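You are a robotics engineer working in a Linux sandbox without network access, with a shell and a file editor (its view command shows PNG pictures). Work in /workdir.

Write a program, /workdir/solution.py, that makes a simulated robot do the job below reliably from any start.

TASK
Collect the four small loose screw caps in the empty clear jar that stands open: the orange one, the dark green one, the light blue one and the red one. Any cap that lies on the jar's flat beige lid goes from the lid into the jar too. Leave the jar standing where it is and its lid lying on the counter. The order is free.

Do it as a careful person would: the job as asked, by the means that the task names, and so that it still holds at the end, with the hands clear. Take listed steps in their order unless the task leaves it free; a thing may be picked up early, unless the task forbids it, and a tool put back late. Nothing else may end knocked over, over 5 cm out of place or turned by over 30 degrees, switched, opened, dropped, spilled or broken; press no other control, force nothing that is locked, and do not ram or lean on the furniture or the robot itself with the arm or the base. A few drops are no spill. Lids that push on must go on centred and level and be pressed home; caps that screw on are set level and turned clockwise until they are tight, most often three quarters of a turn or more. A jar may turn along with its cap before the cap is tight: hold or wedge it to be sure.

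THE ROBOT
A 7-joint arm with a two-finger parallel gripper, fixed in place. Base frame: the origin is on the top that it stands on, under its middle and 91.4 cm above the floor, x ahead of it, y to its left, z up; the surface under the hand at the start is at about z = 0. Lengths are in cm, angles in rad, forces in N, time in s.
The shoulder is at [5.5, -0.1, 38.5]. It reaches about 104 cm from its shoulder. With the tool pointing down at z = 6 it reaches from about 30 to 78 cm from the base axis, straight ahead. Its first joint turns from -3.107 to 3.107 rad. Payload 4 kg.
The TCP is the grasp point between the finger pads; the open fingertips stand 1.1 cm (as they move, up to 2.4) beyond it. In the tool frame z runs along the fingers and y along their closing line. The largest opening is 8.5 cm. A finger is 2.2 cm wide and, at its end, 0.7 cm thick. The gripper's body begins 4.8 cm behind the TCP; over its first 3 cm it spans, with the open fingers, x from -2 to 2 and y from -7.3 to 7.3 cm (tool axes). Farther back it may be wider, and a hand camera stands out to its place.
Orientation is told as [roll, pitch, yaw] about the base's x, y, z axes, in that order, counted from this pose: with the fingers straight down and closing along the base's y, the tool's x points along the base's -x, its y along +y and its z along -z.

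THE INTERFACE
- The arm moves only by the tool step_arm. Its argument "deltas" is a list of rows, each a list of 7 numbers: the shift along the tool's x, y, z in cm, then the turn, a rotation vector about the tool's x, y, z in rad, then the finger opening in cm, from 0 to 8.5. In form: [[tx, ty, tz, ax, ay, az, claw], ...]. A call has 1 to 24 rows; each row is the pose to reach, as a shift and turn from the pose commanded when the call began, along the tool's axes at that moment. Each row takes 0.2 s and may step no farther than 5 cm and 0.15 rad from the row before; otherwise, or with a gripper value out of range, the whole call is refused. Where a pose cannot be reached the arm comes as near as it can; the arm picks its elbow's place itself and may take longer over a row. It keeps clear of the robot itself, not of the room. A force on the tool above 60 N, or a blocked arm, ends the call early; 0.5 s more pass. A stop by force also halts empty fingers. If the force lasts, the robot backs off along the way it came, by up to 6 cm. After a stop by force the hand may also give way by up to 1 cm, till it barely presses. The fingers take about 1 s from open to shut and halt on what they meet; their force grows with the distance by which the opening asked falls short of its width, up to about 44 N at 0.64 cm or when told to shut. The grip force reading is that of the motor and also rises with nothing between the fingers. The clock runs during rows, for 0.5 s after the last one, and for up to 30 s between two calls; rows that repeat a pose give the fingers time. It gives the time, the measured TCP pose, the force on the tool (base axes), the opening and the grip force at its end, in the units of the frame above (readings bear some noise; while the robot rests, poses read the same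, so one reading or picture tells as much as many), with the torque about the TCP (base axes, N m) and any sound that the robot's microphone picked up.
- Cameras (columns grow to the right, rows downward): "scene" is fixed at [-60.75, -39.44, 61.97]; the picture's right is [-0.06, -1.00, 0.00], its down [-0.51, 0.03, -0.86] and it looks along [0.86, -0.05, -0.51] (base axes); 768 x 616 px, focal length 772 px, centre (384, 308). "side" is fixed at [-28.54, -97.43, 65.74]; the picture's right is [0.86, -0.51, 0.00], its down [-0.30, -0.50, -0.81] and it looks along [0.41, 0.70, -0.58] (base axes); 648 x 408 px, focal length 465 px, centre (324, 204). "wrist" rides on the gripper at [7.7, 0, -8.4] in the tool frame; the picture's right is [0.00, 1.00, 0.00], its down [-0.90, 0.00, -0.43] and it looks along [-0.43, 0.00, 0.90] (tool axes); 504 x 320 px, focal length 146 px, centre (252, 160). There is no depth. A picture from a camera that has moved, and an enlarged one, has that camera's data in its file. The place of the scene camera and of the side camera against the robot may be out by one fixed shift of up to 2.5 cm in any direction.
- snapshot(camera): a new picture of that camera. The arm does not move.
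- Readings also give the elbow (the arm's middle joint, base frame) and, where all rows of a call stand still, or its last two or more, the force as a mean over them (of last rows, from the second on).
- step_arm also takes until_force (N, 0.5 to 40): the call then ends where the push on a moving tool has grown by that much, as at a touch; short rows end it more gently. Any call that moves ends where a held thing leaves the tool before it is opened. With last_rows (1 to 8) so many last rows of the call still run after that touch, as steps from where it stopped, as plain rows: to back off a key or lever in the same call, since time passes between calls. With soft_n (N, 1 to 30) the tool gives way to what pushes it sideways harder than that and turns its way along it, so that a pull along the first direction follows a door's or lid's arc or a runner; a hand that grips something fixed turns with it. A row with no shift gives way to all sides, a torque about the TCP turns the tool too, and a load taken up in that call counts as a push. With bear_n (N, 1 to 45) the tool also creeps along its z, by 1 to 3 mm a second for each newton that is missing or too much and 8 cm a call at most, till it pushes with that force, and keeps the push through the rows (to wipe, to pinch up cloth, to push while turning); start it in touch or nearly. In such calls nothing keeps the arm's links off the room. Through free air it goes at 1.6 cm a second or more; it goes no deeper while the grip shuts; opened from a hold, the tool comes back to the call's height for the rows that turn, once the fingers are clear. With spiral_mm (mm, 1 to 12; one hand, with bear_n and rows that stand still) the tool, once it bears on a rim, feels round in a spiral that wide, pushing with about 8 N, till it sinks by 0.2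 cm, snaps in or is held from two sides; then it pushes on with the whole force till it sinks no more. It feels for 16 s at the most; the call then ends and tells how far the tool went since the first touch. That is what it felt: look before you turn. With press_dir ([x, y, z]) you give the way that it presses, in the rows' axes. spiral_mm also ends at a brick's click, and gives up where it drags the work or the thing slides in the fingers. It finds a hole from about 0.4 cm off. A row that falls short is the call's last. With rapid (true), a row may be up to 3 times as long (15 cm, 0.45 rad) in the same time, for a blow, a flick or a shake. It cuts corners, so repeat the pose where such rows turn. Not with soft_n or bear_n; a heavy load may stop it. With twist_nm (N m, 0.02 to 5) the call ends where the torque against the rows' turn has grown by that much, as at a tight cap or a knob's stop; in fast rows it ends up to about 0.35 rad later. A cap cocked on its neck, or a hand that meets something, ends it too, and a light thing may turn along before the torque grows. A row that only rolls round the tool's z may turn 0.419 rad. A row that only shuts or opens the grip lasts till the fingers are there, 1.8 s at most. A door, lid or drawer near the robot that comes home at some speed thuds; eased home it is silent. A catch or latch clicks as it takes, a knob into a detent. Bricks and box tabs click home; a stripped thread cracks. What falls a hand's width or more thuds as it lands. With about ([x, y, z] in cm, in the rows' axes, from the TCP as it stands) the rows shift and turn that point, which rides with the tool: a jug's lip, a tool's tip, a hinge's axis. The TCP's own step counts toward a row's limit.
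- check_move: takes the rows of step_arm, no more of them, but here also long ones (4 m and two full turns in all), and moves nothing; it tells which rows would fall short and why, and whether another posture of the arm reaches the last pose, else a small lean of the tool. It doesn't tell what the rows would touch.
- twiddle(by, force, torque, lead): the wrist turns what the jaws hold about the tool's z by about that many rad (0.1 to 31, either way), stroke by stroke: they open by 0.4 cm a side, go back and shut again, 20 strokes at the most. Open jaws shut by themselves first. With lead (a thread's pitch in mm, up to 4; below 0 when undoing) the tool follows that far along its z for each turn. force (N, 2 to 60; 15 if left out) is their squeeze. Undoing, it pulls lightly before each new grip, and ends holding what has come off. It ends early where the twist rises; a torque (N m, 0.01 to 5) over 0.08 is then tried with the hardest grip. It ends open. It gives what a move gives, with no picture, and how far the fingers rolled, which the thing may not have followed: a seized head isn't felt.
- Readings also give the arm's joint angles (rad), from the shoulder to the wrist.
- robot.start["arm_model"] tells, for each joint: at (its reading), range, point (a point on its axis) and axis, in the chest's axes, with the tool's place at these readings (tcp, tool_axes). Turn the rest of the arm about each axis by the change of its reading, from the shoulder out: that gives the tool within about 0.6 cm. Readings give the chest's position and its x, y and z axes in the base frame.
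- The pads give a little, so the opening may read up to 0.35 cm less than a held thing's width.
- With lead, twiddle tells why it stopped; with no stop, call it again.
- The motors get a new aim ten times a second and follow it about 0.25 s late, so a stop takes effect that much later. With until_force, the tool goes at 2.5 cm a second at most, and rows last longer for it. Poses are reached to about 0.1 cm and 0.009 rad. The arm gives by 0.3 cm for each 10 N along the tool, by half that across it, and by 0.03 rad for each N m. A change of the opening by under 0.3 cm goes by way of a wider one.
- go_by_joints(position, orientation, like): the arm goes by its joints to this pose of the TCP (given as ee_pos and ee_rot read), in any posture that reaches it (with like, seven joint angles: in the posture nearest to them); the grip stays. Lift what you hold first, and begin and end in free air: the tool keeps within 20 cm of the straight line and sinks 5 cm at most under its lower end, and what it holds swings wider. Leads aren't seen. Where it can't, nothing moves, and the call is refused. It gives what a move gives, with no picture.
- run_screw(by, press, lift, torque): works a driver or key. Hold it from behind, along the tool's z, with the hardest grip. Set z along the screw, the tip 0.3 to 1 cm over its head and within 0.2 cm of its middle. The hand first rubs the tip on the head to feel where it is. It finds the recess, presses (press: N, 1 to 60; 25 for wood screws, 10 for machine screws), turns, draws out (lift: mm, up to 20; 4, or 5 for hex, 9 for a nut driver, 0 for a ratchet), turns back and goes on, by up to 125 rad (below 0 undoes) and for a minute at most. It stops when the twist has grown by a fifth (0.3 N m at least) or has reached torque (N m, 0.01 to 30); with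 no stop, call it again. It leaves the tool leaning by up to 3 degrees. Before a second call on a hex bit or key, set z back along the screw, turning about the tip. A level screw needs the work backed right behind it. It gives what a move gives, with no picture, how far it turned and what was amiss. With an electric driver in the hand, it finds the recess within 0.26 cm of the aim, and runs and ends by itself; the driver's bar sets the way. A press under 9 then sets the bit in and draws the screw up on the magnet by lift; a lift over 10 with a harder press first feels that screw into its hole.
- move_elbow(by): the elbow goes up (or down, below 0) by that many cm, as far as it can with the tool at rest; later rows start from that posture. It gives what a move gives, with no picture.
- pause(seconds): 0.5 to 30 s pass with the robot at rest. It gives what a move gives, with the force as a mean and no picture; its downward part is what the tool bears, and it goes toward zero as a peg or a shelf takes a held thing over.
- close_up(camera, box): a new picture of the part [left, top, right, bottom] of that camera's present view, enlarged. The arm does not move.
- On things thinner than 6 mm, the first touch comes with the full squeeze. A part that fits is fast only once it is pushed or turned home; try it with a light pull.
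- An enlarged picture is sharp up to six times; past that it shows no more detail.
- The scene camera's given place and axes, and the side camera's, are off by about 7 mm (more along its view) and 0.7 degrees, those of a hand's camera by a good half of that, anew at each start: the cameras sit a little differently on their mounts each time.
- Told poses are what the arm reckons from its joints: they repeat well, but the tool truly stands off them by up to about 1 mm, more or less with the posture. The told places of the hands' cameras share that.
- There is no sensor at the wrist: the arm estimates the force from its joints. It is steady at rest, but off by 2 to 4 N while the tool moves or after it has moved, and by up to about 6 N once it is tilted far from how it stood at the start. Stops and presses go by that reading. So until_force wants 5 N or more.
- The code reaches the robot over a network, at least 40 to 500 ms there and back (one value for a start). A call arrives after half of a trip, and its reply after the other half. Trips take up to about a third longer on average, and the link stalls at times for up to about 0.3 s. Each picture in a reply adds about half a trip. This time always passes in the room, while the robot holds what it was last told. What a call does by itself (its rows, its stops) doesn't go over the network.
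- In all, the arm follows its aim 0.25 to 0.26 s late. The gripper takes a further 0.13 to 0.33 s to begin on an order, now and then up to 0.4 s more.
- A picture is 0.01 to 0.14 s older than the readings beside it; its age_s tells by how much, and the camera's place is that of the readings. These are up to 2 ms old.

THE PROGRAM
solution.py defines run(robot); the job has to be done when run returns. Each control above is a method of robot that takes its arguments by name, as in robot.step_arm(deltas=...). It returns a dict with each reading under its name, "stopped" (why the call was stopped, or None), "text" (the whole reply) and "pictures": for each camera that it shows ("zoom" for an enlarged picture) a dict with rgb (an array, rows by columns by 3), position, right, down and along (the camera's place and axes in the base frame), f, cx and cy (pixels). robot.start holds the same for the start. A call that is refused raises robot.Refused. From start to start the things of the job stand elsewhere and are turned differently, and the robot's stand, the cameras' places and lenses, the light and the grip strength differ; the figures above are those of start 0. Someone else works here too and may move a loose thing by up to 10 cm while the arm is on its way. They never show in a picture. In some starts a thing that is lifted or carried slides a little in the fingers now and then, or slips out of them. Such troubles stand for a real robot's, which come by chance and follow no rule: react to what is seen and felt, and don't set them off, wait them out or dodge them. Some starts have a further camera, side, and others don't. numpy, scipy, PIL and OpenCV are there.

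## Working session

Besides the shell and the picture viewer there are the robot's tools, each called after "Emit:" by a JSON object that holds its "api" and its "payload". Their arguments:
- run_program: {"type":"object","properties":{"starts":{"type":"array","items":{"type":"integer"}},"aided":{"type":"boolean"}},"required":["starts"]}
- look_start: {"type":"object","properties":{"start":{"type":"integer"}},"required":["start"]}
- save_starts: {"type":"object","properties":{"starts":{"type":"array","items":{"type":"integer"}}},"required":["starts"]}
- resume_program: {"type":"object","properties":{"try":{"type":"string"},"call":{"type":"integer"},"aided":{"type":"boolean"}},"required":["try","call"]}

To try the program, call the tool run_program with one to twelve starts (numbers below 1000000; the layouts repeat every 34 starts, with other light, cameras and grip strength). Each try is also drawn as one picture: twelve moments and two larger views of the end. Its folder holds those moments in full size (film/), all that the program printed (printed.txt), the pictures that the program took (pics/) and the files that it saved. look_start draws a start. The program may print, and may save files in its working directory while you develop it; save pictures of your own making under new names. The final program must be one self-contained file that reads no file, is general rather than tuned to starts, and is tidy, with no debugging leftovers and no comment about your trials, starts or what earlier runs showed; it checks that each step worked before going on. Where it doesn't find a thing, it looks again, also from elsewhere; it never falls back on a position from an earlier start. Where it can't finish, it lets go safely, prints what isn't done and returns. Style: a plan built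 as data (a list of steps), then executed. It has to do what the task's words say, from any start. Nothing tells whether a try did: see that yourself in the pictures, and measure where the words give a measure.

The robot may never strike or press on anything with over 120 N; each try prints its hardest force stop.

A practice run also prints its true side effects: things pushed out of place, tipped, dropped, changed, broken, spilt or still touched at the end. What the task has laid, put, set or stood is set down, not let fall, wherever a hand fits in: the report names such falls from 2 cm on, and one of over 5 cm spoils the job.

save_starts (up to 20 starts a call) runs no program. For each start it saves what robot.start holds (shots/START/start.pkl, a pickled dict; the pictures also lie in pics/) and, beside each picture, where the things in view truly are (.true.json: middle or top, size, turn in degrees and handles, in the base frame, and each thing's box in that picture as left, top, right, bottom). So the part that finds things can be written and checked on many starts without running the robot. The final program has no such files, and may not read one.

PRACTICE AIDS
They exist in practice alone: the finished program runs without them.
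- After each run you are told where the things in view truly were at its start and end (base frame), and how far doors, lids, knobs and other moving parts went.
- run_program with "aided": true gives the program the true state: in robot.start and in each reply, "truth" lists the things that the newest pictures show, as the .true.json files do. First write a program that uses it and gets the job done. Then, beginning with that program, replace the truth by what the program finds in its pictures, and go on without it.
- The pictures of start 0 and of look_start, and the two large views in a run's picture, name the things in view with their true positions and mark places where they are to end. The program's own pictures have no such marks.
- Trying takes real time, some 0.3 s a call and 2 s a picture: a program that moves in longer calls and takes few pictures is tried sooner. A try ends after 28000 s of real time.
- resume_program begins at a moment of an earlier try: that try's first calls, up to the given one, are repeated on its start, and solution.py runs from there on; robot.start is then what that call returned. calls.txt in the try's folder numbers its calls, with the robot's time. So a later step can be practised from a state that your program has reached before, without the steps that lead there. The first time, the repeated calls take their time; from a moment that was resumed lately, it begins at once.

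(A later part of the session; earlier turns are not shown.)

View /workdir/runs/008_start0/film.png

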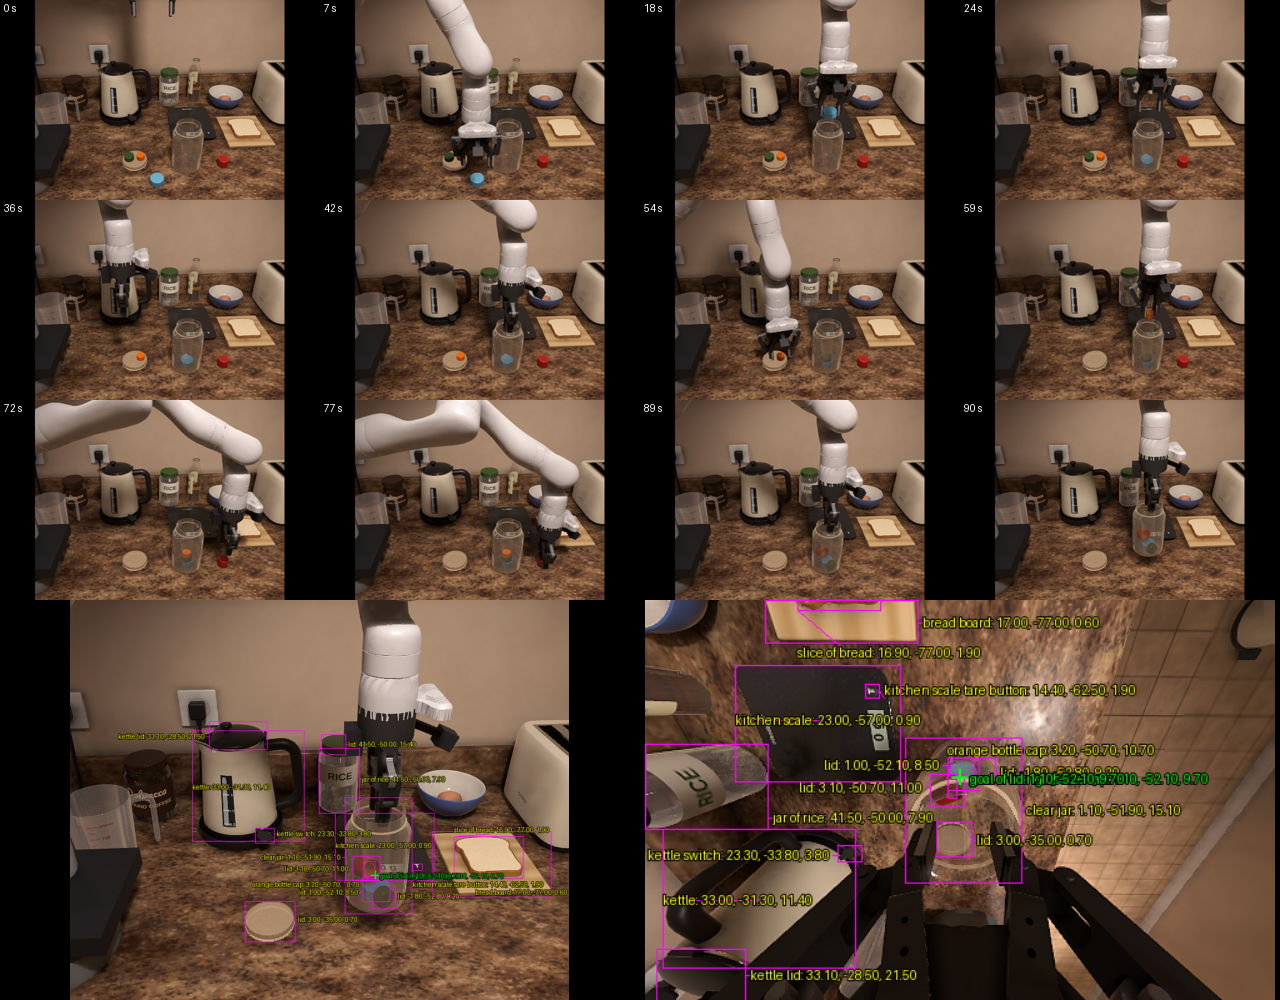

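```bash
mkdir -p /workdir/src && cd /workdir/src && cat > p0_head.py <<'E'
"""Collect four loose screw caps in the open clear jar.

Lengths are in cm, angles in rad and forces in N, in the robot's base frame.
"""
from dataclasses import dataclass, field

import cv2
import numpy as np
from scipy.optimize import least_squares
from scipy.spatial.transform import Rotation

INF = 1e3
UP = np.array([0.0, 0.0, 1.0])
TOOL_DOWN = np.diag([-1.0, 1.0, -1.0])


class Setback(Exception):
    """A step did not work; the message tells what was seen or felt."""


def turn(rotvec):
    return Rotation.from_rotvec(rotvec).as_matrix()


def turn_between(start, end):
    """The rotation vector, in base axes, that takes one orientation to another."""
    return Rotation.from_matrix(end @ start.T).as_rotvec()


def tool_axes(yaw, lean=0.0):
    """Fingers down, turned by yaw, the wrist leaning toward the camera's side."""
    return turn([0, 0, yaw]) @ turn([0, -lean, 0]) @ TOOL_DOWN


def box_distance(points, low, high):
    """Signed distance of points from an axis-aligned box."""
    out = np.maximum(np.asarray(low) - points, points - np.asarray(high))
    return np.linalg.norm(np.maximum(out, 0), axis=-1) + np.minimum(out.max(-1), 0)

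E
cat > p1_arm.py <<'E'

# ---------------------------------------------------------------- the arm

# The fixed work cell as boxes (low corner, high corner).
CUPBOARDS = ((17, -INF, 68.5), (INF, INF, INF))
BACK_WALL = ((49, -INF, -INF), (INF, INF, INF))
APPLIANCE_ROW = ((21, -INF, -INF), (INF, INF, 25))
STAND = ((-14, -14, -INF), (14, INF, 13))
MAST = ((-12, 10, -INF), (2, INF, INF))
ROOM = (CUPBOARDS, BACK_WALL, APPLIANCE_ROW, STAND, MAST)

# Balls that cover the arm: (from joint, to joint, fraction of the way, radius).
LINK_BALLS = ((1, 3, 0.8, 6.0), (3, 3, 0, 7.5), (3, 5, 0.3, 6.0), (3, 5, 0.65, 5.5),
              (5, 5, 0, 6.0), (5, 6, 0.6, 5.0))
ROOM_MARGIN = 2.5
ELBOW_X = -3.0
JOINT_MARGIN = 0.08
WORK_POSTURE = np.array([-1.9, 0.6, -0.4, 1.6, 0.3, 1.0, -1.5])


class Kinematics:
    """The arm's geometry, its distance from the room and its postures."""

    def __init__(self, start):
        model = start["arm_model"]
        chest = np.array(start["chest axes"]).T
        origin = np.array(start["chest position"])
        self.zero = np.array(model["at"])
        self.low, self.high = np.array(model["range"]).T
        self.points = np.array(model["point"]) @ chest.T + origin
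        axes = np.array(model["axis"]) @ chest.T
        self.axes = axes / np.linalg.norm(axes, axis=1, keepdims=True)
        self.tcp = chest @ model["tcp"] + origin
        self.tool = chest @ np.array(model["tool_axes"]).T

    def forward(self, q):
        """TCP, tool axes, joint points and joint axes of one posture or many."""
        q = np.asarray(q, float)
        rot = np.broadcast_to(np.eye(3), q.shape[:-1] + (3, 3))
        shift = np.zeros(q.shape[:-1] + (3,))
        points, axes = [], []
        for i, (point, axis) in enumerate(zip(self.points, self.axes)):
            points.append(rot @ point + shift)
            axes.append(rot @ axis)
            cross = np.cross(np.eye(3), axis)
            angle = (q[..., i] - self.zero[i])[..., None, None]
            rot = rot @ (np.eye(3) + np.sin(angle) * cross + (1 - np.cos(angle)) * (cross @ cross))
            shift = points[-1] - rot @ point
        return rot @ self.tcp + shift, rot @ self.tool, np.stack(points, -2), np.stack(axes, -2)

    def room_gaps(self, joints):
        """The distance of each link ball from the room."""
        a, b, part, radius = map(np.array, zip(*LINK_BALLS))
        balls = joints[..., a, :] + part[:, None] * (joints[..., b, :] - joints[..., a, :])
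        return np.min([box_distance(balls, *box) for box in ROOM], axis=0) - radius

    def is_free(self, q, floor=None):
        """Whether postures are clear of the room and of the joints' ends.

        With floor, the hand must also hang down in free air above that height.
        """
        tcp, tool, joints, _ = self.forward(q)
        free = self.room_gaps(joints).min(-1) > ROOM_MARGIN
        if floor is None:
            return free & ((q > self.low + JOINT_MARGIN) & (q < self.high - JOINT_MARGIN)).all(-1)
        free &= (tcp[..., 2] > floor) & (tool[..., 2, 2] < -0.7) & (joints[..., 3, 2] > 42)
        free &= np.maximum(tcp[..., 1], joints[..., 5, 1]) < -16
        return free & (box_distance(tcp, *APPLIANCE_ROW) > 3)

    def follow(self, q, position, axes):
        """The postures along a straight tool move with the least joint motion."""
        start, tool = self.forward(q)[:2]
        twist = turn_between(tool, axes)
        steps = int(max(np.linalg.norm(position - start) / 1.5, np.linalg.norm(twist) / 0.1)) + 2
        path = []
        for part in np.linspace(0, 1, steps + 1)[1:]:
            tcp, now, joints, hinges = self.forward(q)
            error = np.r_[start + part * (position - start) - tcp,
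                          turn_between(now, turn(part * twist) @ tool)]
            jacobian = np.vstack([np.cross(hinges, tcp - joints).T, hinges.T])
            q = q + np.linalg.pinv(jacobian) @ error
            path.append(q)
        return np.array(path)

    def after_line(self, q, position, axes):
        """The posture after a straight move, or None if that move is not safe."""
        path = self.follow(q, position, axes)
        smooth = np.abs(np.diff(np.vstack([q, path]), axis=0)).max() < 0.35
        return path[-1] if smooth and self.is_free(path).all() else None

    def _fit(self, misfit, seed):
        low, high = self.low + 2 * JOINT_MARGIN, self.high - 2 * JOINT_MARGIN
        return least_squares(misfit, np.clip(seed, low, high), bounds=(low, high), max_nfev=60).x

    def postures(self, position, axes):
        """Postures for a tool pose that keep the elbow on the aisle's side."""
        found = []
        for elbow_x in (ELBOW_X, ELBOW_X - 9):
            for roll in (-1.5, 1.5):
                seed = np.r_[WORK_POSTURE[:6], roll]

                def misfit(q):
                    tcp, tool, joints, _ = self.forward(q)
                    return np.r_[tcp - position, 30 * turn_between(axes, tool),
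                                 0.03 * (joints[3, 0] - elbow_x), 0.01 * (q - seed)]

                q = self._fit(misfit, seed)
                if np.linalg.norm(misfit(q)[:6]) < 0.1 and self.is_free(q):
                    found.append(q)
        return found

    def backed_off(self, q):
        """A posture close to q that has its full distance from the room."""
        start, tool = self.forward(q)[:2]

        def misfit(new):
            tcp, axes, joints, _ = self.forward(new)
            lack = np.maximum(ROOM_MARGIN + 1.0 - self.room_gaps(joints), 0)
            return np.r_[lack, (tcp - start) * [0.2, 0.2, 0.05], 6 * turn_between(tool, axes), new - q]

        return self._fit(misfit, q)

    def _sees(self, a, b, floor):
        """Whether the straight joint moves from postures a to postures b are free."""
        parts = np.linspace(0, 1, 41)[1:, None]
        return self.is_free(a[..., None, :] + parts * (b - a)[..., None, :], floor).all(-1)

    def route(self, start, goal):
        """A short free chain of postures from start to goal, or None."""
        floor = self.forward([start, goal])[0][:, 2].min() - 2.0
        if self._sees(start, goal, floor):
            return [goal]
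        weight = np.array([1, 1.5, 0.6, 1, 0.4, 0.4, 0])
        random = np.random.default_rng(0)
        for _ in range(4):
            vias = random.uniform(self.low + 0.2, self.high - 0.2, (40000, 7))
            vias[:, 6] = (start[6] + goal[6]) / 2
            vias = vias[self.is_free(vias, floor)]
            first, last = vias[self._sees(start, vias, floor)], vias[self._sees(goal, vias, floor)]
            length = (np.linalg.norm((first - start) * weight, axis=1)[:, None]
                      + np.linalg.norm((first[:, None] - last) * weight, axis=2)
                      + np.linalg.norm((last - goal) * weight, axis=1))
            i, j = np.unravel_index(np.argsort(length, axis=None)[:3000], length.shape)
            for k in np.flatnonzero(self._sees(first[i], last[j], floor))[:1]:
                return [first[i[k]], last[j[k]], goal]
        return None

E
cd /workdir; cat > t_route.py <<'E'
exec(open('src/p0_head.py').read()+open('src/p1_arm.py').read())
import pickle,time
np.set_printoptions(precision=2,suppress=True,linewidth=200)
for i in range(40):
    s=pickle.load(open(f'shots/{i}/start.pkl','rb')); k=Kinematics(s); q=np.array(s['joint angles'])
    t=time.time()
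    g0=k.room_gaps(k.forward(q)[2]).min()
    q1=k.backed_off(q) if not k.is_free(q) else q
    goal=k.postures(np.array([0,-48,34.]),tool_axes(0))
    r=k.route(q1,goal[0])
    print(i,'gap %.1f'%g0,'backoff tcp',k.forward(q1)[0]-k.forward(q)[0],'wrist',k.forward(q1)[2][5]-k.forward(q)[2][5],'free',k.is_free(q1),k.is_free(q1,20),len(goal),None if r is None else len(r),'%.1fs'%(time.time()-t))
    if r and len(r)>1 and i in (5,7,13,16):
        for v in [q1]+r: 
            f=k.forward(v); print('      ',v,f[0],f[1][:,2],'el',f[2][3])
E
python3 t_route.py
```

```text
0 gap 1.3 backoff tcp [-0.26  0.06  0.06] wrist [-0.59  0.13  0.06] free True True 2 1 0.2s
1 gap 3.5 backoff tcp [0. 0. 0.] wrist [0. 0. 0.] free True True 2 1 0.2s
2 gap 5.0 backoff tcp [0. 0. 0.] wrist [0. 0. 0.] free True True 2 1 0.2s
3 gap 8.9 backoff tcp [0. 0. 0.] wrist [0. 0. 0.] free True True 2 1 0.2s
4 gap 0.2 backoff tcp [-1.59  0.01  0.15] wrist [-3.21  0.02  0.11] free True True 2 1 0.2s
5 gap -3.4 backoff tcp [-0.17 -0.48 -6.62] wrist [-0.42 -1.02 -6.62] free True True 2 3 0.5s
       [-0.45  1.06  1.58  1.49 -1.07  1.63 -1.2 ] [ 27.73 -45.9   28.31] [ 0.01  0.02 -1.  ] el [ 38.9  -17.14  58.4 ]
       [-1.03  1.08  1.56  1.33 -1.31  1.43 -1.42] [  1.23 -64.57  31.29] [-0.02 -0.33 -0.94] el [ 24.31 -32.61  57.83]
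       [-2.26  1.12  2.34  0.26 -2.35  1.62 -1.42] [-50.89 -57.14  48.08] [-0.35 -0.42 -0.84] el [-19.45 -28.43  56.27]
       [-2.    0.52 -0.48  1.45  0.24  1.23 -1.65] [ -0. -48.  34.] [-0.  0. -1.] el [ -3.   -18.44  75.23]
6 gap 8.9 backoff tcp [0. 0. 0.] wrist [0. 0. 0.] free True True 2 1 0.2s
7 gap -3.3 backoff tcp [-0.75 -1.52 -6.8 ] wrist [-1.22 -4.06 -6.91] free False False 2 None 1.1s
8 gap -3.4 backoff tcp [-0.11 -1.12 -6.61] wrist [ 0.39 -2.53 -6.64] free False False 2 None 1.1s
9 gap 4.2 backoff tcp [0. 0. 0.] wrist [0. 0. 0.] free True True 2 1 0.2s
10 gap 4.0 backoff tcp [0. 0. 0.] wrist [0. 0. 0.] free True True 2 1 0.2s
11 gap -2.2 backoff tcp [-2.77 -0.01  0.32] wrist [-5.62 -0.02  0.19] free True True 2 1 0.2s
12 gap 5.8 backoff tcp [0. 0. 0.] wrist [0. 0. 0.] free True True 2 1 0.2s
13 gap -3.3 backoff tcp [ 0.62  1.36 -6.82] wrist [ 0.75  2.18 -6.83] free True True 2 3 0.6s
       [ 1.14 -1.33  1.07  2.08  1.12  1.88  2.89] [ 18.75 -31.62  28.07] [-0.01 -0.03 -1.  ] el [-10.15 -37.36  49.24]
       [ 0.21 -0.12  2.46  2.02 -0.51  0.76  0.62] [-10.21 -39.99  37.48] [ 0.11 -0.49 -0.86] el [ 1.77 -2.6  80.3 ]
       [-1.61  0.14  0.52  1.76  0.3   1.59  0.62] [-15.2  -17.45  43.1 ] [-0.14  0.46 -0.88] el [ 5.08 -6.27 80.08]
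       [-1.99  0.52 -0.48  1.45  0.24  1.23 -1.65] [ -0. -48.  34.] [ 0. -0. -1.] el [ -3.   -18.43  75.22]
14 gap -3.3 backoff tcp [-1.47 -0.35 -9.08] wrist [-3.13 -1.06 -9.14] free True True 2 1 0.3s
15 gap 5.5 backoff tcp [0. 0. 0.] wrist [0. 0. 0.] free True True 2 1 0.2s
16 gap -3.3 backoff tcp [-3.42 -3.48 -6.19] wrist [-7.49 -7.46 -6.73] free True True 2 None 1.2s
17 gap 1.7 backoff tcp [-0.17  0.    0.03] wrist [-0.41  0.01  0.03] free True True 2 1 0.2s
18 gap 6.7 backoff tcp [0. 0. 0.] wrist [0. 0. 0.] free True True 2 1 0.2s
19 gap -3.3 backoff tcp [-0.26 -1.06 -6.47] wrist [-0.46 -3.   -6.53] free False False 2 None 1.1s
20 gap 6.5 backoff tcp [0. 0. 0.] wrist [0. 0. 0.] free True True 2 1 0.2s
21 gap 3.0 backoff tcp [0. 0. 0.] wrist [0. 0. 0.] free True True 2 1 0.2s
22 gap -3.4 backoff tcp [ 0.79 -0.69 -6.57] wrist [ 0.36 -3.4  -6.68] free False False 2 None 1.1s
23 gap 8.9 backoff tcp [0. 0. 0.] wrist [0. 0. 0.] free True True 2 1 0.2s
24 gap 10.4 backoff tcp [0. 0. 0.] wrist [0. 0. 0.] free True True 2 1 0.2s
25 gap 6.1 backoff tcp [0. 0. 0.] wrist [0. 0. 0.] free True True 2 1 0.2s
26 gap -3.3 backoff tcp [ 0.65  1.4  -6.81] wrist [ 0.78  2.25 -6.83] free True True 2 3 0.5s
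27 gap 10.3 backoff tcp [0. 0. 0.] wrist [0. 0. 0.] free True True 2 1 0.2s
28 gap 7.2 backoff tcp [0. 0. 0.] wrist [0. 0. 0.] free True True 2 1 0.2s
29 gap -1.9 backoff tcp [-2.65  0.    0.34] wrist [-5.33  0.    0.22] free True True 2 1 0.2s
30 gap 1.8 backoff tcp [-0.18  0.02  0.05] wrist [-0.41  0.03  0.05] free True True 2 1 0.2s
31 gap -3.0 backoff tcp [-1.5  -0.32 -8.88] wrist [-3.13 -0.92 -8.93] free True True 2 1 0.3s
32 gap -3.3 backoff tcp [ 0.04 -0.51 -6.87] wrist [ 0.37 -0.99 -6.87] free True True 2 3 0.5s
33 gap 6.0 backoff tcp [0. 0. 0.] wrist [0. 0. 0.] free True True 2 1 0.2s
34 gap 10.0 backoff tcp [0. 0. 0.] wrist [0. 0. 0.] free True True 2 1 0.2s
35 gap -3.4 backoff tcp [-1.72 -1.85 -6.46] wrist [-1.97 -4.23 -6.55] free False False 2 None 1.1s
36 gap 5.5 backoff tcp [0. 0. 0.] wrist [0. 0. 0.] free True True 2 1 0.2s
37 gap -3.4 backoff tcp [-1.14 -2.89 -7.38] wrist [-1.52 -5.91 -7.53] free False False 2 None 1.1s
38 gap 9.6 backoff tcp [0. 0. 0.] wrist [0. 0. 0.] free True True 2 1 0.2s
39 gap -3.3 backoff tcp [ 0.75  1.58 -6.83] wrist [ 0.88  2.56 -6.84] free True True 2 3 0.6s
```

```bash
cd /workdir/src && cat > p1_arm.py <<'E'

# ---------------------------------------------------------------- the arm

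# The fixed work cell as boxes (low corner, high corner).
CUPBOARDS = ((17, -INF, 68.5), (INF, INF, INF))
BACK_WALL = ((49.5, -INF, -INF), (INF, INF, INF))
APPLIANCE_ROW = ((21, -INF, -INF), (INF, INF, 25))
STAND = ((-14, -14, -INF), (14, INF, 13))
MAST = ((-12, 10, -INF), (2, INF, INF))
COUNTER = ((-INF, -INF, -INF), (INF, INF, 17))
ROOM = (CUPBOARDS, BACK_WALL, APPLIANCE_ROW, STAND, MAST, COUNTER)

# Balls that cover the arm: (from joint, to joint, fraction of the way, radius).
LINK_BALLS = ((1, 3, 0.8, 6.0), (3, 3, 0, 7.5), (3, 5, 0.3, 6.0), (3, 5, 0.65, 5.5), (5, 5, 0, 6.0))
ROOM_MARGIN, ROOM_COMFORT = 2.5, 10.0
JOINT_MARGIN, JOINT_COMFORT = 0.06, 0.5


class Kinematics:
    """The arm's geometry, its distance from the room and its ways of moving."""

    def __init__(self, start):
        model = start["arm_model"]
        chest = np.array(start["chest axes"]).T
        origin = np.array(start["chest position"])
        self.zero = np.array(model["at"])
        self.low, self.high = np.array(model["range"]).T
        self.points = np.array(model["point"]) @ chest.T + origin
        axes = np.array(model["axis"]) @ chest.T
        self.axes = axes / np.linalg.norm(axes, axis=1, keepdims=True)
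        self.crosses = np.cross(np.eye(3), self.axes[:, None])
        self.tcp = chest @ model["tcp"] + origin
        self.tool = chest @ np.array(model["tool_axes"]).T

    def forward(self, q):
        """TCP, tool axes, joint points and joint axes of one posture or many."""
        angles = (np.asarray(q) - self.zero)[..., None, None]
        turns = np.eye(3) + np.sin(angles) * self.crosses + (1 - np.cos(angles)) * (self.crosses @ self.crosses)
        rot = np.broadcast_to(np.eye(3), turns.shape[:-3] + (3, 3))
        shift = np.zeros(3)
        points, axes = [], []
        for i, point in enumerate(self.points):
            points.append(rot @ point + shift)
            axes.append(rot @ self.axes[i])
            rot = rot @ turns[..., i, :, :]
            shift = points[-1] - rot @ point
        return rot @ self.tcp + shift, rot @ self.tool, np.stack(points, -2), np.stack(axes, -2)

    @staticmethod
    def room_gaps(joints):
        """The distance of each link ball from each box of the room."""
        a, b, part, radius = map(np.array, zip(*LINK_BALLS))
        balls = joints[..., a, :] + part[:, None] * (joints[..., b, :] - joints[..., a, :])
        return np.concatenate([box_distance(balls, *box) - radius for box in ROOM], -1)

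    def joint_gaps(self, q):
        return np.minimum(q - self.low, self.high - q)

    def is_free(self, start, path):
        """Whether a path keeps off the room and the joints' ends, or gets no nearer."""
        room = np.minimum(self.room_gaps(self.forward(start)[2]) - 0.2, ROOM_MARGIN)
        ends = np.minimum(self.joint_gaps(start) - 0.005, JOINT_MARGIN)
        return bool((self.room_gaps(self.forward(path)[2]) > room).all() and (self.joint_gaps(path) > ends).all())

    def line_poses(self, q, position, axes, spin, step):
        """Tool poses on the straight way to a pose, with an extra spin about the vertical."""
        start, tool = self.forward(q)[:2]
        twist = turn_between(tool, axes)
        count = int(max(np.linalg.norm(position - start), 15 * np.linalg.norm(twist + spin * UP)) / step) + 3
        return [(start + part * (position - start), turn(part * spin * UP) @ turn(part * twist) @ tool)
                for part in np.linspace(0, 1, count)]

    def after_line(self, start, position, axes):
        """The posture in which step_arm ends a straight move, or None if that move is unsafe.

        The arm follows such a move with the least joint motion.
        """
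        path = [start]
        for point, tool in self.line_poses(start, position, axes, 0.0, 1.0)[1:]:
            tcp, now, joints, hinges = self.forward(path[-1])
            jacobian = np.vstack([np.cross(hinges, tcp - joints).T, hinges.T])
            path.append(path[-1] + np.linalg.pinv(jacobian) @ np.r_[point - tcp, turn_between(now, tool)])
        path = np.array(path)
        smooth = np.abs(np.diff(path, axis=0)).max() < 0.25
        return path[-1] if smooth and self.is_free(start, path) else None

    def eased(self, seed, position, axes):
        """The posture near seed for a tool pose that has most room; the tool yields to furniture."""
        def misfit(q):
            tcp, tool, joints, _ = self.forward(q)
            room, ends = self.room_gaps(joints), self.joint_gaps(q)
            return np.r_[tcp - position, 60 * turn_between(axes, tool), 0.15 * (q - seed),
                         4 * np.maximum(ROOM_MARGIN + 0.8 - room, 0), 0.02 * np.maximum(ROOM_COMFORT - room, 0),
                         100 * np.maximum(2 * JOINT_MARGIN - ends, 0), 0.3 * np.maximum(JOINT_COMFORT - ends, 0)]

        return least_squares(misfit, seed, method="lm", ftol=1e-4, max_nfev=400).x

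    def _is_direct(self, start, a, b, floor):
        """Whether the joints can go straight from a to b with the tool near its own straight way."""
        parts = np.linspace(0, 1, 25)[:, None]
        path = a + parts * (b - a)
        tcp, tool = self.forward(path)[:2]
        straying = np.linalg.norm(tcp - (tcp[0] + parts * (tcp[-1] - tcp[0])), axis=1).max()
        tipping = min(tool[0, 2, 2] * -1, tool[-1, 2, 2] * -1) + tool[:, 2, 2].max()
        return (straying < 3 and tipping < 0.02 and tcp[:, 2].min() > floor
                and np.abs(b - a).max() < 2.5 and self.is_free(start, path))

    def route(self, start, position, axes, spin=0.0):
        """A few postures for go_by_joints that lead safely to a tool pose, or None."""
        dense = [start]
        for pose in self.line_poses(start, position, axes, spin, 4.0):
            dense.append(self.eased(dense[-1], *pose))
        tcp, tool = self.forward(np.array(dense))[:2]
        if np.linalg.norm(tcp[-1] - position) > 0.3 or np.linalg.norm(turn_between(tool[-1], axes)) > 0.02:
            return None
        floor, stops, at = tcp[:, 2].min() - 1.0, [], 0
        while at < len(dense) - 1:
            at = next((k for k in range(len(dense) - 1, at, -1)
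                       if self._is_direct(start, dense[at], dense[k], floor)), None)
            if at is None:
                return None
            stops.append(dense[at])
        return stops

E
cd /workdir; cat > t_route.py <<'E'
exec(open('src/p0_head.py').read()+open('src/p1_arm.py').read())
import pickle,time
np.set_printoptions(precision=2,suppress=True,linewidth=200)
for i in range(40):
    s=pickle.load(open(f'shots/{i}/start.pkl','rb')); k=Kinematics(s); q=np.array(s['joint angles'])
    t=time.time()
    g0=k.room_gaps(k.forward(q)[2]).min()
    for spin in (0,2*np.pi,-2*np.pi):
        r=k.route(q,np.array([0,-48,29.]),tool_axes(0),spin)
        if r: break
    print(i,'gap %.1f'%g0,'spin %.1f'%spin,None if r is None else len(r),'%.1fs'%(time.time()-t), r and r[-1], r and k.forward(r[-1])[2][3])
    if r and len(r)>1 and i in (5,7,13,14,16,22,11):
        for v in [q]+r: 
            f=k.forward(v); print('      ',v,f[0],f[1][:,2],'el',f[2][3],'wr',f[2][5],'gap %.1f'%k.room_gaps(f[2]).min())
E
python3 t_route.py
```

```text
0 gap 1.3 spin 0.0 1 0.1s [-2.07  0.6  -0.6   1.54  0.36  1.12 -1.75] [ -5.78 -20.21  73.47]
1 gap 3.5 spin 0.0 1 0.1s [-1.85  0.53 -0.24  1.55  0.14  1.08 -1.56] [ -0.46 -20.28  74.78]
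2 gap 5.0 spin 0.0 1 0.1s [-1.96  0.56 -0.41  1.54  0.24  1.09 -1.65] [ -2.83 -20.16  74.31]
3 gap 8.9 spin 0.0 1 0.1s [-1.84  0.53 -0.22  1.55  0.13  1.08 -1.55] [ -0.17 -20.29  74.82]
4 gap 0.2 spin 0.0 1 0.1s [-2.15  0.64 -0.76  1.54  0.46  1.15 -1.84] [ -8.19 -20.35  72.48]
5 gap -3.4 spin 0.0 1 0.1s [-0.99  1.24  1.88  1.58 -1.22  1.86 -0.47] [ 26.94 -34.1   51.61]
6 gap 8.9 spin 0.0 2 0.1s [-1.84  0.53 -0.22  1.55  0.13  1.08 -1.55] [ -0.17 -20.3   74.82]
7 gap -3.3 spin 0.0 2 0.1s [-0.99  1.24  1.88  1.58 -1.22  1.86 -0.47] [ 26.94 -34.1   51.61]
       [-0.13  0.95  1.66  1.48 -0.96  1.7  -1.46] [ 37.04 -36.98  34.87] [-0. -0. -1.] el [40.18 -5.87 62.34] wr [ 37.03 -36.96  65.82] gap -3.3
       [-0.47  1.08  1.73  1.72 -1.06  1.65 -0.9 ] [ 19.68 -42.66  28.49] [ 0.    0.01 -1.  ] el [ 38.81 -18.03  57.74] wr [ 19.53 -42.82  59.43] gap 3.1
       [-0.99  1.24  1.88  1.58 -1.22  1.86 -0.47] [ -0. -48.  29.] [-0. -0. -1.] el [ 26.94 -34.1   51.61] wr [ -0.02 -47.98  59.95] gap 8.2
8 gap -3.4 spin 0.0 2 0.1s [-0.99  1.24  1.88  1.58 -1.22  1.86 -0.47] [ 26.94 -34.08  51.62]
9 gap 4.2 spin 0.0 1 0.1s [-1.92  0.55 -0.35  1.55  0.2   1.08 -1.62] [ -2.01 -20.21  74.52]
10 gap 4.0 spin 0.0 1 0.1s [-1.93  0.55 -0.36  1.55  0.21  1.09 -1.62] [ -2.14 -20.21  74.5 ]
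11 gap -2.2 spin 0.0 1 0.1s [-2.1   0.61 -0.67  1.54  0.4   1.13 -1.79] [ -6.74 -20.25  73.11]
12 gap 5.8 spin 0.0 1 0.1s [-1.86  0.53 -0.25  1.55  0.14  1.08 -1.57] [ -0.59 -20.28  74.77]
13 gap -3.3 spin -6.3 3 0.7s [ 1.05 -0.57  2.59  1.57  0.32  1.1  -1.68] [ -3.67 -20.19  74.16]
       [ 1.11 -1.22  1.    1.89  1.02  1.96  3.06] [ 18.13 -32.97  34.89] [-0. -0. -1.] el [-10.6  -35.61  53.6 ] wr [ 18.23 -32.93  65.84] gap -3.3
       [ 0.75 -0.67  1.66  1.97  0.71  1.19  2.77] [ 12.66 -35.38  30.04] [ 0.02  0.   -1.  ] el [-12.06 -18.38  71.78] wr [ 12.04 -35.44  60.98] gap 3.0
       [ 0.85 -0.54  2.09  1.76  0.5   1.15  0.46] [  7.25 -41.99  31.36] [ 0. -0. -1.] el [ -6.75 -16.79  74.93] wr [  7.17 -41.99  62.31] gap 5.6
       [ 1.05 -0.57  2.59  1.57  0.32  1.1  -1.68] [ -0. -48.  29.] [ 0. -0. -1.] el [ -3.67 -20.19  74.16] wr [ -0.02 -48.    59.95] gap 12.7
14 gap -3.3 spin 0.0 1 0.2s [-2.23  0.71 -0.94  1.53  0.59  1.21 -1.94] [-11.24 -20.72  70.81]
15 gap 5.5 spin 0.0 1 0.1s [-1.93  0.55 -0.37  1.54  0.21  1.09 -1.63] [ -2.24 -20.2   74.46]
16 gap -3.3 spin 0.0 1 0.1s [ 2.1  -1.24 -1.28  1.53 -1.24  1.86 -0.47] [ 26.94 -34.1   51.6 ]
17 gap 1.7 spin 0.0 1 0.1s [-1.9   0.54 -0.32  1.55  0.19  1.08 -1.6 ] [ -1.58 -20.22  74.61]
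18 gap 6.7 spin 0.0 1 0.1s [-1.85  0.53 -0.23  1.55  0.13  1.08 -1.56] [ -0.29 -20.29  74.8 ]
19 gap -3.3 spin 0.0 2 0.1s [-0.99  1.24  1.88  1.58 -1.22  1.86 -0.47] [ 26.93 -34.08  51.62]
20 gap 6.5 spin 0.0 1 0.1s [-1.85  0.53 -0.24  1.55  0.14  1.08 -1.56] [ -0.42 -20.28  74.78]
21 gap 3.0 spin 0.0 1 0.1s [-2.02  0.58 -0.51  1.54  0.3   1.1  -1.7 ] [ -4.3  -20.17  73.94]
22 gap -3.4 spin -6.3 None 0.8s None None
23 gap 8.9 spin 0.0 1 0.1s [-1.84  0.53 -0.23  1.55  0.13  1.08 -1.56] [ -0.23 -20.29  74.82]
24 gap 10.4 spin 0.0 1 0.1s [-1.84  0.53 -0.22  1.55  0.12  1.08 -1.55] [ -0.09 -20.31  74.83]
25 gap 6.1 spin 0.0 1 0.1s [-1.9   0.54 -0.31  1.55  0.18  1.08 -1.6 ] [ -1.48 -20.22  74.61]
26 gap -3.3 spin -6.3 3 0.7s [ 1.05 -0.57  2.59  1.57  0.32  1.1  -1.68] [ -3.64 -20.19  74.15]
27 gap 10.3 spin 0.0 2 0.1s [-1.84  0.53 -0.21  1.55  0.12  1.07 -1.55] [ -0.07 -20.3   74.84]
28 gap 7.2 spin 0.0 1 0.1s [-1.86  0.54 -0.26  1.55  0.15  1.08 -1.57] [ -0.7  -20.26  74.75]
29 gap -1.9 spin 0.0 1 0.1s [-2.17  0.65 -0.78  1.53  0.49  1.16 -1.85] [ -8.69 -20.39  72.24]
30 gap 1.8 spin 0.0 1 0.1s [-1.94  0.55 -0.39  1.54  0.23  1.09 -1.64] [ -2.55 -20.19  74.4 ]
31 gap -3.0 spin 0.0 1 0.1s [-2.21  0.68 -0.87  1.53  0.55  1.19 -1.91] [-10.16 -20.55  71.45]
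32 gap -3.3 spin 0.0 1 0.1s [-0.99  1.24  1.88  1.58 -1.22  1.86 -0.47] [ 26.95 -34.09  51.62]
33 gap 6.0 spin 0.0 1 0.1s [-1.89  0.54 -0.3   1.55  0.17  1.08 -1.59] [ -1.26 -20.24  74.65]
34 gap 10.0 spin 0.0 2 0.1s [-1.84  0.53 -0.21  1.55  0.12  1.08 -1.55] [ -0.09 -20.31  74.84]
35 gap -3.4 spin 0.0 2 0.1s [-0.99  1.24  1.88  1.58 -1.22  1.86 -0.47] [ 26.93 -34.08  51.62]
36 gap 5.5 spin 0.0 1 0.1s [-1.92  0.55 -0.34  1.55  0.2   1.08 -1.61] [ -1.87 -20.21  74.54]
37 gap -3.4 spin 0.0 1 0.1s [-0.99  1.24  1.88  1.58 -1.22  1.86 -0.47] [ 26.94 -34.09  51.6 ]
38 gap 9.6 spin 0.0 1 0.1s [-1.84  0.53 -0.22  1.55  0.13  1.08 -1.55] [ -0.16 -20.29  74.84]
39 gap -3.3 spin -6.3 3 0.7s [ 1.05 -0.57  2.59  1.57  0.32  1.1  -1.68] [ -3.65 -20.19  74.16]
```

```bash
cd /workdir && python3 - <<'E'
s=open('src/p1_arm.py').read()
s=s.replace('''# Balls that cover the arm: (from joint, to joint, fraction of the way, radius).
LINK_BALLS = ((1, 3, 0.8, 6.0), (3, 3, 0, 7.5), (3, 5, 0.3, 6.0), (3, 5, 0.65, 5.5), (5, 5, 0, 6.0))
''','''# Balls that cover the arm: (from joint, to joint, part of the way, shift along the hinge, radius).
LINK_BALLS = ((1, 3, 0.75, 0, 6.0), (3, 3, 0, 2.5, 5.2), (3, 3, 0, -2.5, 5.2), (3, 5, 0.3, 0, 6.0),
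              (3, 5, 0.65, 0, 5.0), (5, 5, 0, 1.5, 4.5), (5, 5, 0, -1.5, 4.5))
''')
s=s.replace('''    def room_gaps(joints):
        """The distance of each link ball from each box of the room."""
        a, b, part, radius = map(np.array, zip(*LINK_BALLS))
        balls = joints[..., a, :] + part[:, None] * (joints[..., b, :] - joints[..., a, :])
''','''    def room_gaps(joints, hinges):
        """The distance of each link ball from each box of the room."""
        a, b, part, shift, radius = map(np.array, zip(*LINK_BALLS))
        balls = joints[..., a, :] + part[:, None] * (joints[..., b, :] - joints[..., a, :])
        balls = balls + shift[:, None] * hinges[..., b, :]
''')
s=s.replace("self.room_gaps(self.forward(start)[2]) - 0.2","self.room_gaps(*self.forward(start)[2:]) - 0.2")
s=s.replace("self.room_gaps(self.forward(path)[2]) > room","self.room_gaps(*self.forward(path)[2:]) > room")
s=s.replace('''            tcp, tool, joints, _ = self.forward(q)
            room, ends = self.room_gaps(joints), self.joint_gaps(q)''','''            tcp, tool, joints, hinges = self.forward(q)
            room, ends = self.room_gaps(joints, hinges), self.joint_gaps(q)''')
a=s.index('    def _is_direct')
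s=s[:a]+'''    def _is_direct(self, a, b):
        """Whether the joints can go straight from a to b with the tool near its own straight way."""
        parts = np.linspace(0, 1, 25)[:, None]
        path = a + parts * (b - a)
        tcp, tool = self.forward(path)[:2]
        straying = np.linalg.norm(tcp - (tcp[0] + parts * (tcp[-1] - tcp[0])), axis=1).max()
        sagging = min(tcp[0, 2], tcp[-1, 2]) - tcp[:, 2].min()
        tipping = tool[:, 2, 2].max() - max(tool[0, 2, 2], tool[-1, 2, 2])
        return straying < 3 and sagging < 1 and tipping < 0.02 and self.is_free(a, path)

    def route(self, start, position, axes, spin=0.0):
        """A few postures for go_by_joints that lead safely to a tool pose, or None.

        An arm that stands too near the furniture first backs straight away from it.
        """
        stops = []
        tcp, tool, joints, hinges = self.forward(start)
        if self.room_gaps(joints, hinges).min() < ROOM_MARGIN - 0.5:
            start = self.eased(start, tcp, tool)
            stops.append(start)
        dense = [start]
        for pose in self.line_poses(start, position, axes, spin, 4.0):
            dense.append(self.eased(dense[-1], *pose))
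        tcp, tool = self.forward(dense[-1])[:2]
        if np.linalg.norm(tcp - position) > 0.3 or np.linalg.norm(turn_between(tool, axes)) > 0.02:
            return None
        at = 0
        while at < len(dense) - 1:
            at = next((k for k in range(len(dense) - 1, at, -1) if self._is_direct(dense[at], dense[k])), None)
            if at is None:
                return None
            stops.append(dense[at])
        return stops

'''
open('src/p1_arm.py','w').write(s)
t=open('t_route.py').read().replace("k.room_gaps(k.forward(q)[2])","k.room_gaps(*k.forward(q)[2:])").replace("k.room_gaps(f[2])","k.room_gaps(*f[2:])")
open('t_route.py','w').write(t)
E
python3 t_route.py | grep -v "spin 0.0 1"
```

```text
0 gap 1.1 spin 0.0 2 0.1s [-2.11  0.62 -0.68  1.54  0.42  1.13 -1.8 ] [ -7.01 -20.27  73.  ]
4 gap 0.2 spin 0.0 2 0.2s [-2.37  1.   -1.46  1.53  0.99  1.5  -2.24] [-19.88 -23.71  61.73]
5 gap -1.9 spin 0.0 2 0.1s [-0.98  1.24  1.88  1.58 -1.22  1.85 -0.47] [ 26.95 -34.03  51.76]
       [-0.43  0.94  1.59  1.4  -0.95  1.69 -1.26] [ 27.89 -45.42  34.93] [ 0. -0. -1.] el [ 36.84 -15.42  62.65] wr [ 27.84 -45.38  65.88] gap -1.9
       [-0.42  1.09  1.68  1.5  -1.1   1.7  -1.16] [ 27.89 -45.42  29.91] [ 0. -0. -1.] el [ 39.87 -16.55  57.25] wr [ 27.84 -45.38  60.86] gap 3.1
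       [-0.98  1.24  1.88  1.58 -1.22  1.85 -0.47] [ -0. -48.  29.] [-0. -0. -1.] el [ 26.95 -34.03  51.76] wr [ -0.01 -47.99  59.95] gap 8.3
6 gap 9.2 spin 0.0 2 0.1s [-1.85  0.53 -0.23  1.55  0.13  1.08 -1.56] [ -0.34 -20.29  74.79]
7 gap -1.8 spin 0.0 3 0.1s [-0.98  1.24  1.88  1.58 -1.22  1.85 -0.47] [ 26.95 -34.03  51.76]
       [-0.13  0.95  1.66  1.48 -0.96  1.7  -1.46] [ 37.04 -36.98  34.87] [-0. -0. -1.] el [40.18 -5.87 62.34] wr [ 37.03 -36.96  65.82] gap -1.8
       [-0.32  1.07  1.59  1.39 -1.08  1.72 -1.39] [ 35.93 -42.37  29.97] [ 0.01  0.05 -1.  ] el [ 40.85 -12.96  58.23] wr [ 35.61 -43.85  60.88] gap 2.3
       [-0.91  1.24  1.89  1.61 -1.21  1.87 -0.51] [  3.27 -47.49  29.09] [ 0.  0. -1.] el [ 29.44 -32.47  51.52] wr [  3.22 -47.61  60.04] gap 7.3
       [-0.98  1.24  1.88  1.58 -1.22  1.85 -0.47] [ -0. -48.  29.] [-0. -0. -1.] el [ 26.95 -34.03  51.76] wr [ -0.02 -47.98  59.95] gap 8.3
8 gap -1.9 spin 0.0 3 0.1s [-0.98  1.24  1.88  1.58 -1.22  1.85 -0.47] [ 26.95 -34.02  51.76]
11 gap -2.2 spin 0.0 2 0.1s [-2.37  1.   -1.45  1.53  0.99  1.49 -2.24] [-19.83 -23.68  61.82]
       [-1.37  0.33  0.06  1.38 -0.02  1.43 -1.71] [ 13.22 -44.11  43.09] [-0. -0. -1.] el [  8.13 -13.32  78.35] wr [ 13.23 -44.04  74.04] gap -2.2
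       [-2.19  1.   -1.9   1.38  1.01  1.92 -2.54] [  9.57 -43.99  42.98] [ 0.03 -0.   -1.  ] el [-15.49 -27.75  61.75] wr [  8.59 -43.9   73.92] gap 3.1
       [-2.37  1.   -1.45  1.53  0.99  1.49 -2.24] [  0. -48.  29.] [-0.  0. -1.] el [-19.83 -23.68  61.82] wr [ -0.01 -48.01  59.95] gap 13.5
13 gap -1.8 spin -6.3 4 0.7s [ 1.04 -0.57  2.58  1.57  0.33  1.1  -1.68] [ -3.79 -20.19  74.12]
       [ 1.11 -1.22  1.    1.89  1.02  1.96  3.06] [ 18.13 -32.97  34.89] [-0. -0. -1.] el [-10.6  -35.61  53.6 ] wr [ 18.23 -32.93  65.84] gap -1.8
       [ 1.15 -1.32  1.02  2.03  1.08  1.92  2.94] [ 18.72 -31.61  29.89] [-0.   -0.01 -1.  ] el [ -9.9  -37.37  49.59] wr [ 18.83 -31.34  60.84] gap 3.1
       [ 0.77 -0.76  1.69  1.88  0.79  1.27  1.04] [ 10.48 -38.82  29.5 ] [-0.    0.01 -1.  ] el [-13.57 -20.84  69.4 ] wr [ 10.46 -39.01  60.45] gap 5.3
       [ 0.92 -0.56  2.31  1.7   0.46  1.09 -0.65] [  3.74 -44.72  29.18] [ 0. -0. -1.] el [ -5.96 -18.4   74.43] wr [  3.67 -44.68  60.13] gap 10.1
       [ 1.04 -0.57  2.58  1.57  0.33  1.1  -1.68] [ -0. -48.  29.] [ 0. -0. -1.] el [ -3.79 -20.19  74.12] wr [ -0.02 -48.    59.95] gap 12.5
14 gap -1.8 spin 0.0 2 0.1s [-2.36  0.93 -1.35  1.53  0.91  1.42 -2.19] [-18.32 -22.8   64.2 ]
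       [-1.68  0.21 -0.51  1.85  0.11  1.11 -2.01] [ 17.1  -33.5   34.89] [-0.  0. -1.] el [ 4.49 -8.28 79.72] wr [ 17.1  -33.52  65.84] gap -1.8
       [-2.12  0.5  -1.19  1.94  0.53  1.07 -2.44] [ 16.72 -33.5   29.96] [ 0. -0. -1.] el [ -4.99 -16.16  75.77] wr [ 16.62 -33.51  60.91] gap 3.1
       [-2.36  0.93 -1.35  1.53  0.91  1.42 -2.19] [  0. -48.  29.] [-0. -0. -1.] el [-18.32 -22.8   64.2 ] wr [ -0.01 -48.01  59.95] gap 13.5
16 gap -1.8 spin 0.0 2 0.1s [ 2.1  -1.24 -1.28  1.53 -1.23  1.85 -0.47] [ 26.95 -34.04  51.74]
       [ 2.77 -1.23 -1.04  1.62 -1.16  2.05 -0.96] [ 27.51 -36.86  34.88] [ 0.  0. -1.] el [ 43.49 -13.7   51.87] wr [ 27.47 -36.88  65.83] gap -1.8
       [ 2.74 -1.07 -1.41  1.63 -1.06  1.71 -1.03] [ 25.5  -39.93  29.94] [ 0.02  0.03 -1.  ] el [ 40.67 -13.75  58.03] wr [ 24.9  -40.8   60.88] gap 2.7
       [ 2.1  -1.24 -1.28  1.53 -1.23  1.85 -0.47] [ -0. -48.  29.] [-0. -0. -1.] el [ 26.95 -34.04  51.74] wr [ -0.01 -47.98  59.95] gap 8.3
17 gap 1.5 spin 0.0 2 0.1s [-1.93  0.55 -0.37  1.55  0.21  1.09 -1.63] [ -2.24 -20.2   74.48]
19 gap -1.8 spin 0.0 3 0.1s [-0.98  1.24  1.88  1.58 -1.22  1.85 -0.47] [ 26.94 -34.02  51.76]
22 gap -1.9 spin 0.0 2 0.1s [-0.98  1.24  1.88  1.58 -1.22  1.85 -0.47] [ 26.97 -34.05  51.75]
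       [-0.01  0.93  1.82  1.72 -0.9   1.67 -1.29] [ 31.79 -32.01  34.92] [-0. -0. -1.] el [40.14 -1.77 63.08] wr [ 31.78 -31.95  65.87] gap -1.9
       [-0.28  1.06  1.75  1.68 -1.05  1.73 -1.11] [ 28.46 -38.03  30.  ] [ 0.03  0.05 -1.  ] el [ 41.32 -11.49  58.36] wr [ 27.54 -39.64  60.89] gap 2.0
       [-0.98  1.24  1.88  1.58 -1.22  1.85 -0.47] [ -0. -48.  29.] [-0. -0. -1.] el [ 26.97 -34.05  51.75] wr [ -0.   -47.99  59.95] gap 8.3
26 gap -1.8 spin -6.3 4 0.7s [ 1.04 -0.57  2.58  1.57  0.33  1.1  -1.68] [ -3.75 -20.19  74.12]
27 gap 9.9 spin 0.0 2 0.1s [-1.84  0.53 -0.23  1.55  0.13  1.08 -1.56] [ -0.25 -20.29  74.82]
29 gap -1.9 spin 0.0 2 0.1s [-2.37  1.03 -1.5   1.53  1.03  1.53 -2.27] [-20.42 -24.1   60.68]
30 gap 1.6 spin 0.0 2 0.1s [-1.98  0.56 -0.45  1.54  0.26  1.09 -1.67] [ -3.39 -20.18  74.2 ]
31 gap -1.8 spin 0.0 2 0.1s [-2.37  1.06 -1.54  1.53  1.06  1.56 -2.29] [-20.89 -24.5   59.65]
32 gap -1.9 spin 0.0 2 0.1s [-0.98  1.24  1.88  1.58 -1.22  1.85 -0.47] [ 26.96 -34.03  51.77]
34 gap 9.6 spin 0.0 2 0.1s [-1.84  0.53 -0.23  1.55  0.13  1.08 -1.56] [ -0.26 -20.3   74.82]
35 gap -1.9 spin 0.0 3 0.1s [-0.98  1.24  1.88  1.58 -1.22  1.85 -0.47] [ 26.94 -34.02  51.76]
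37 gap -1.9 spin 0.0 2 0.1s [-0.98  1.24  1.88  1.58 -1.22  1.85 -0.47] [ 26.95 -34.03  51.76]
39 gap -1.8 spin -6.3 4 0.7s [ 1.04 -0.57  2.58  1.57  0.33  1.1  -1.68] [ -3.74 -20.19  74.14]
```

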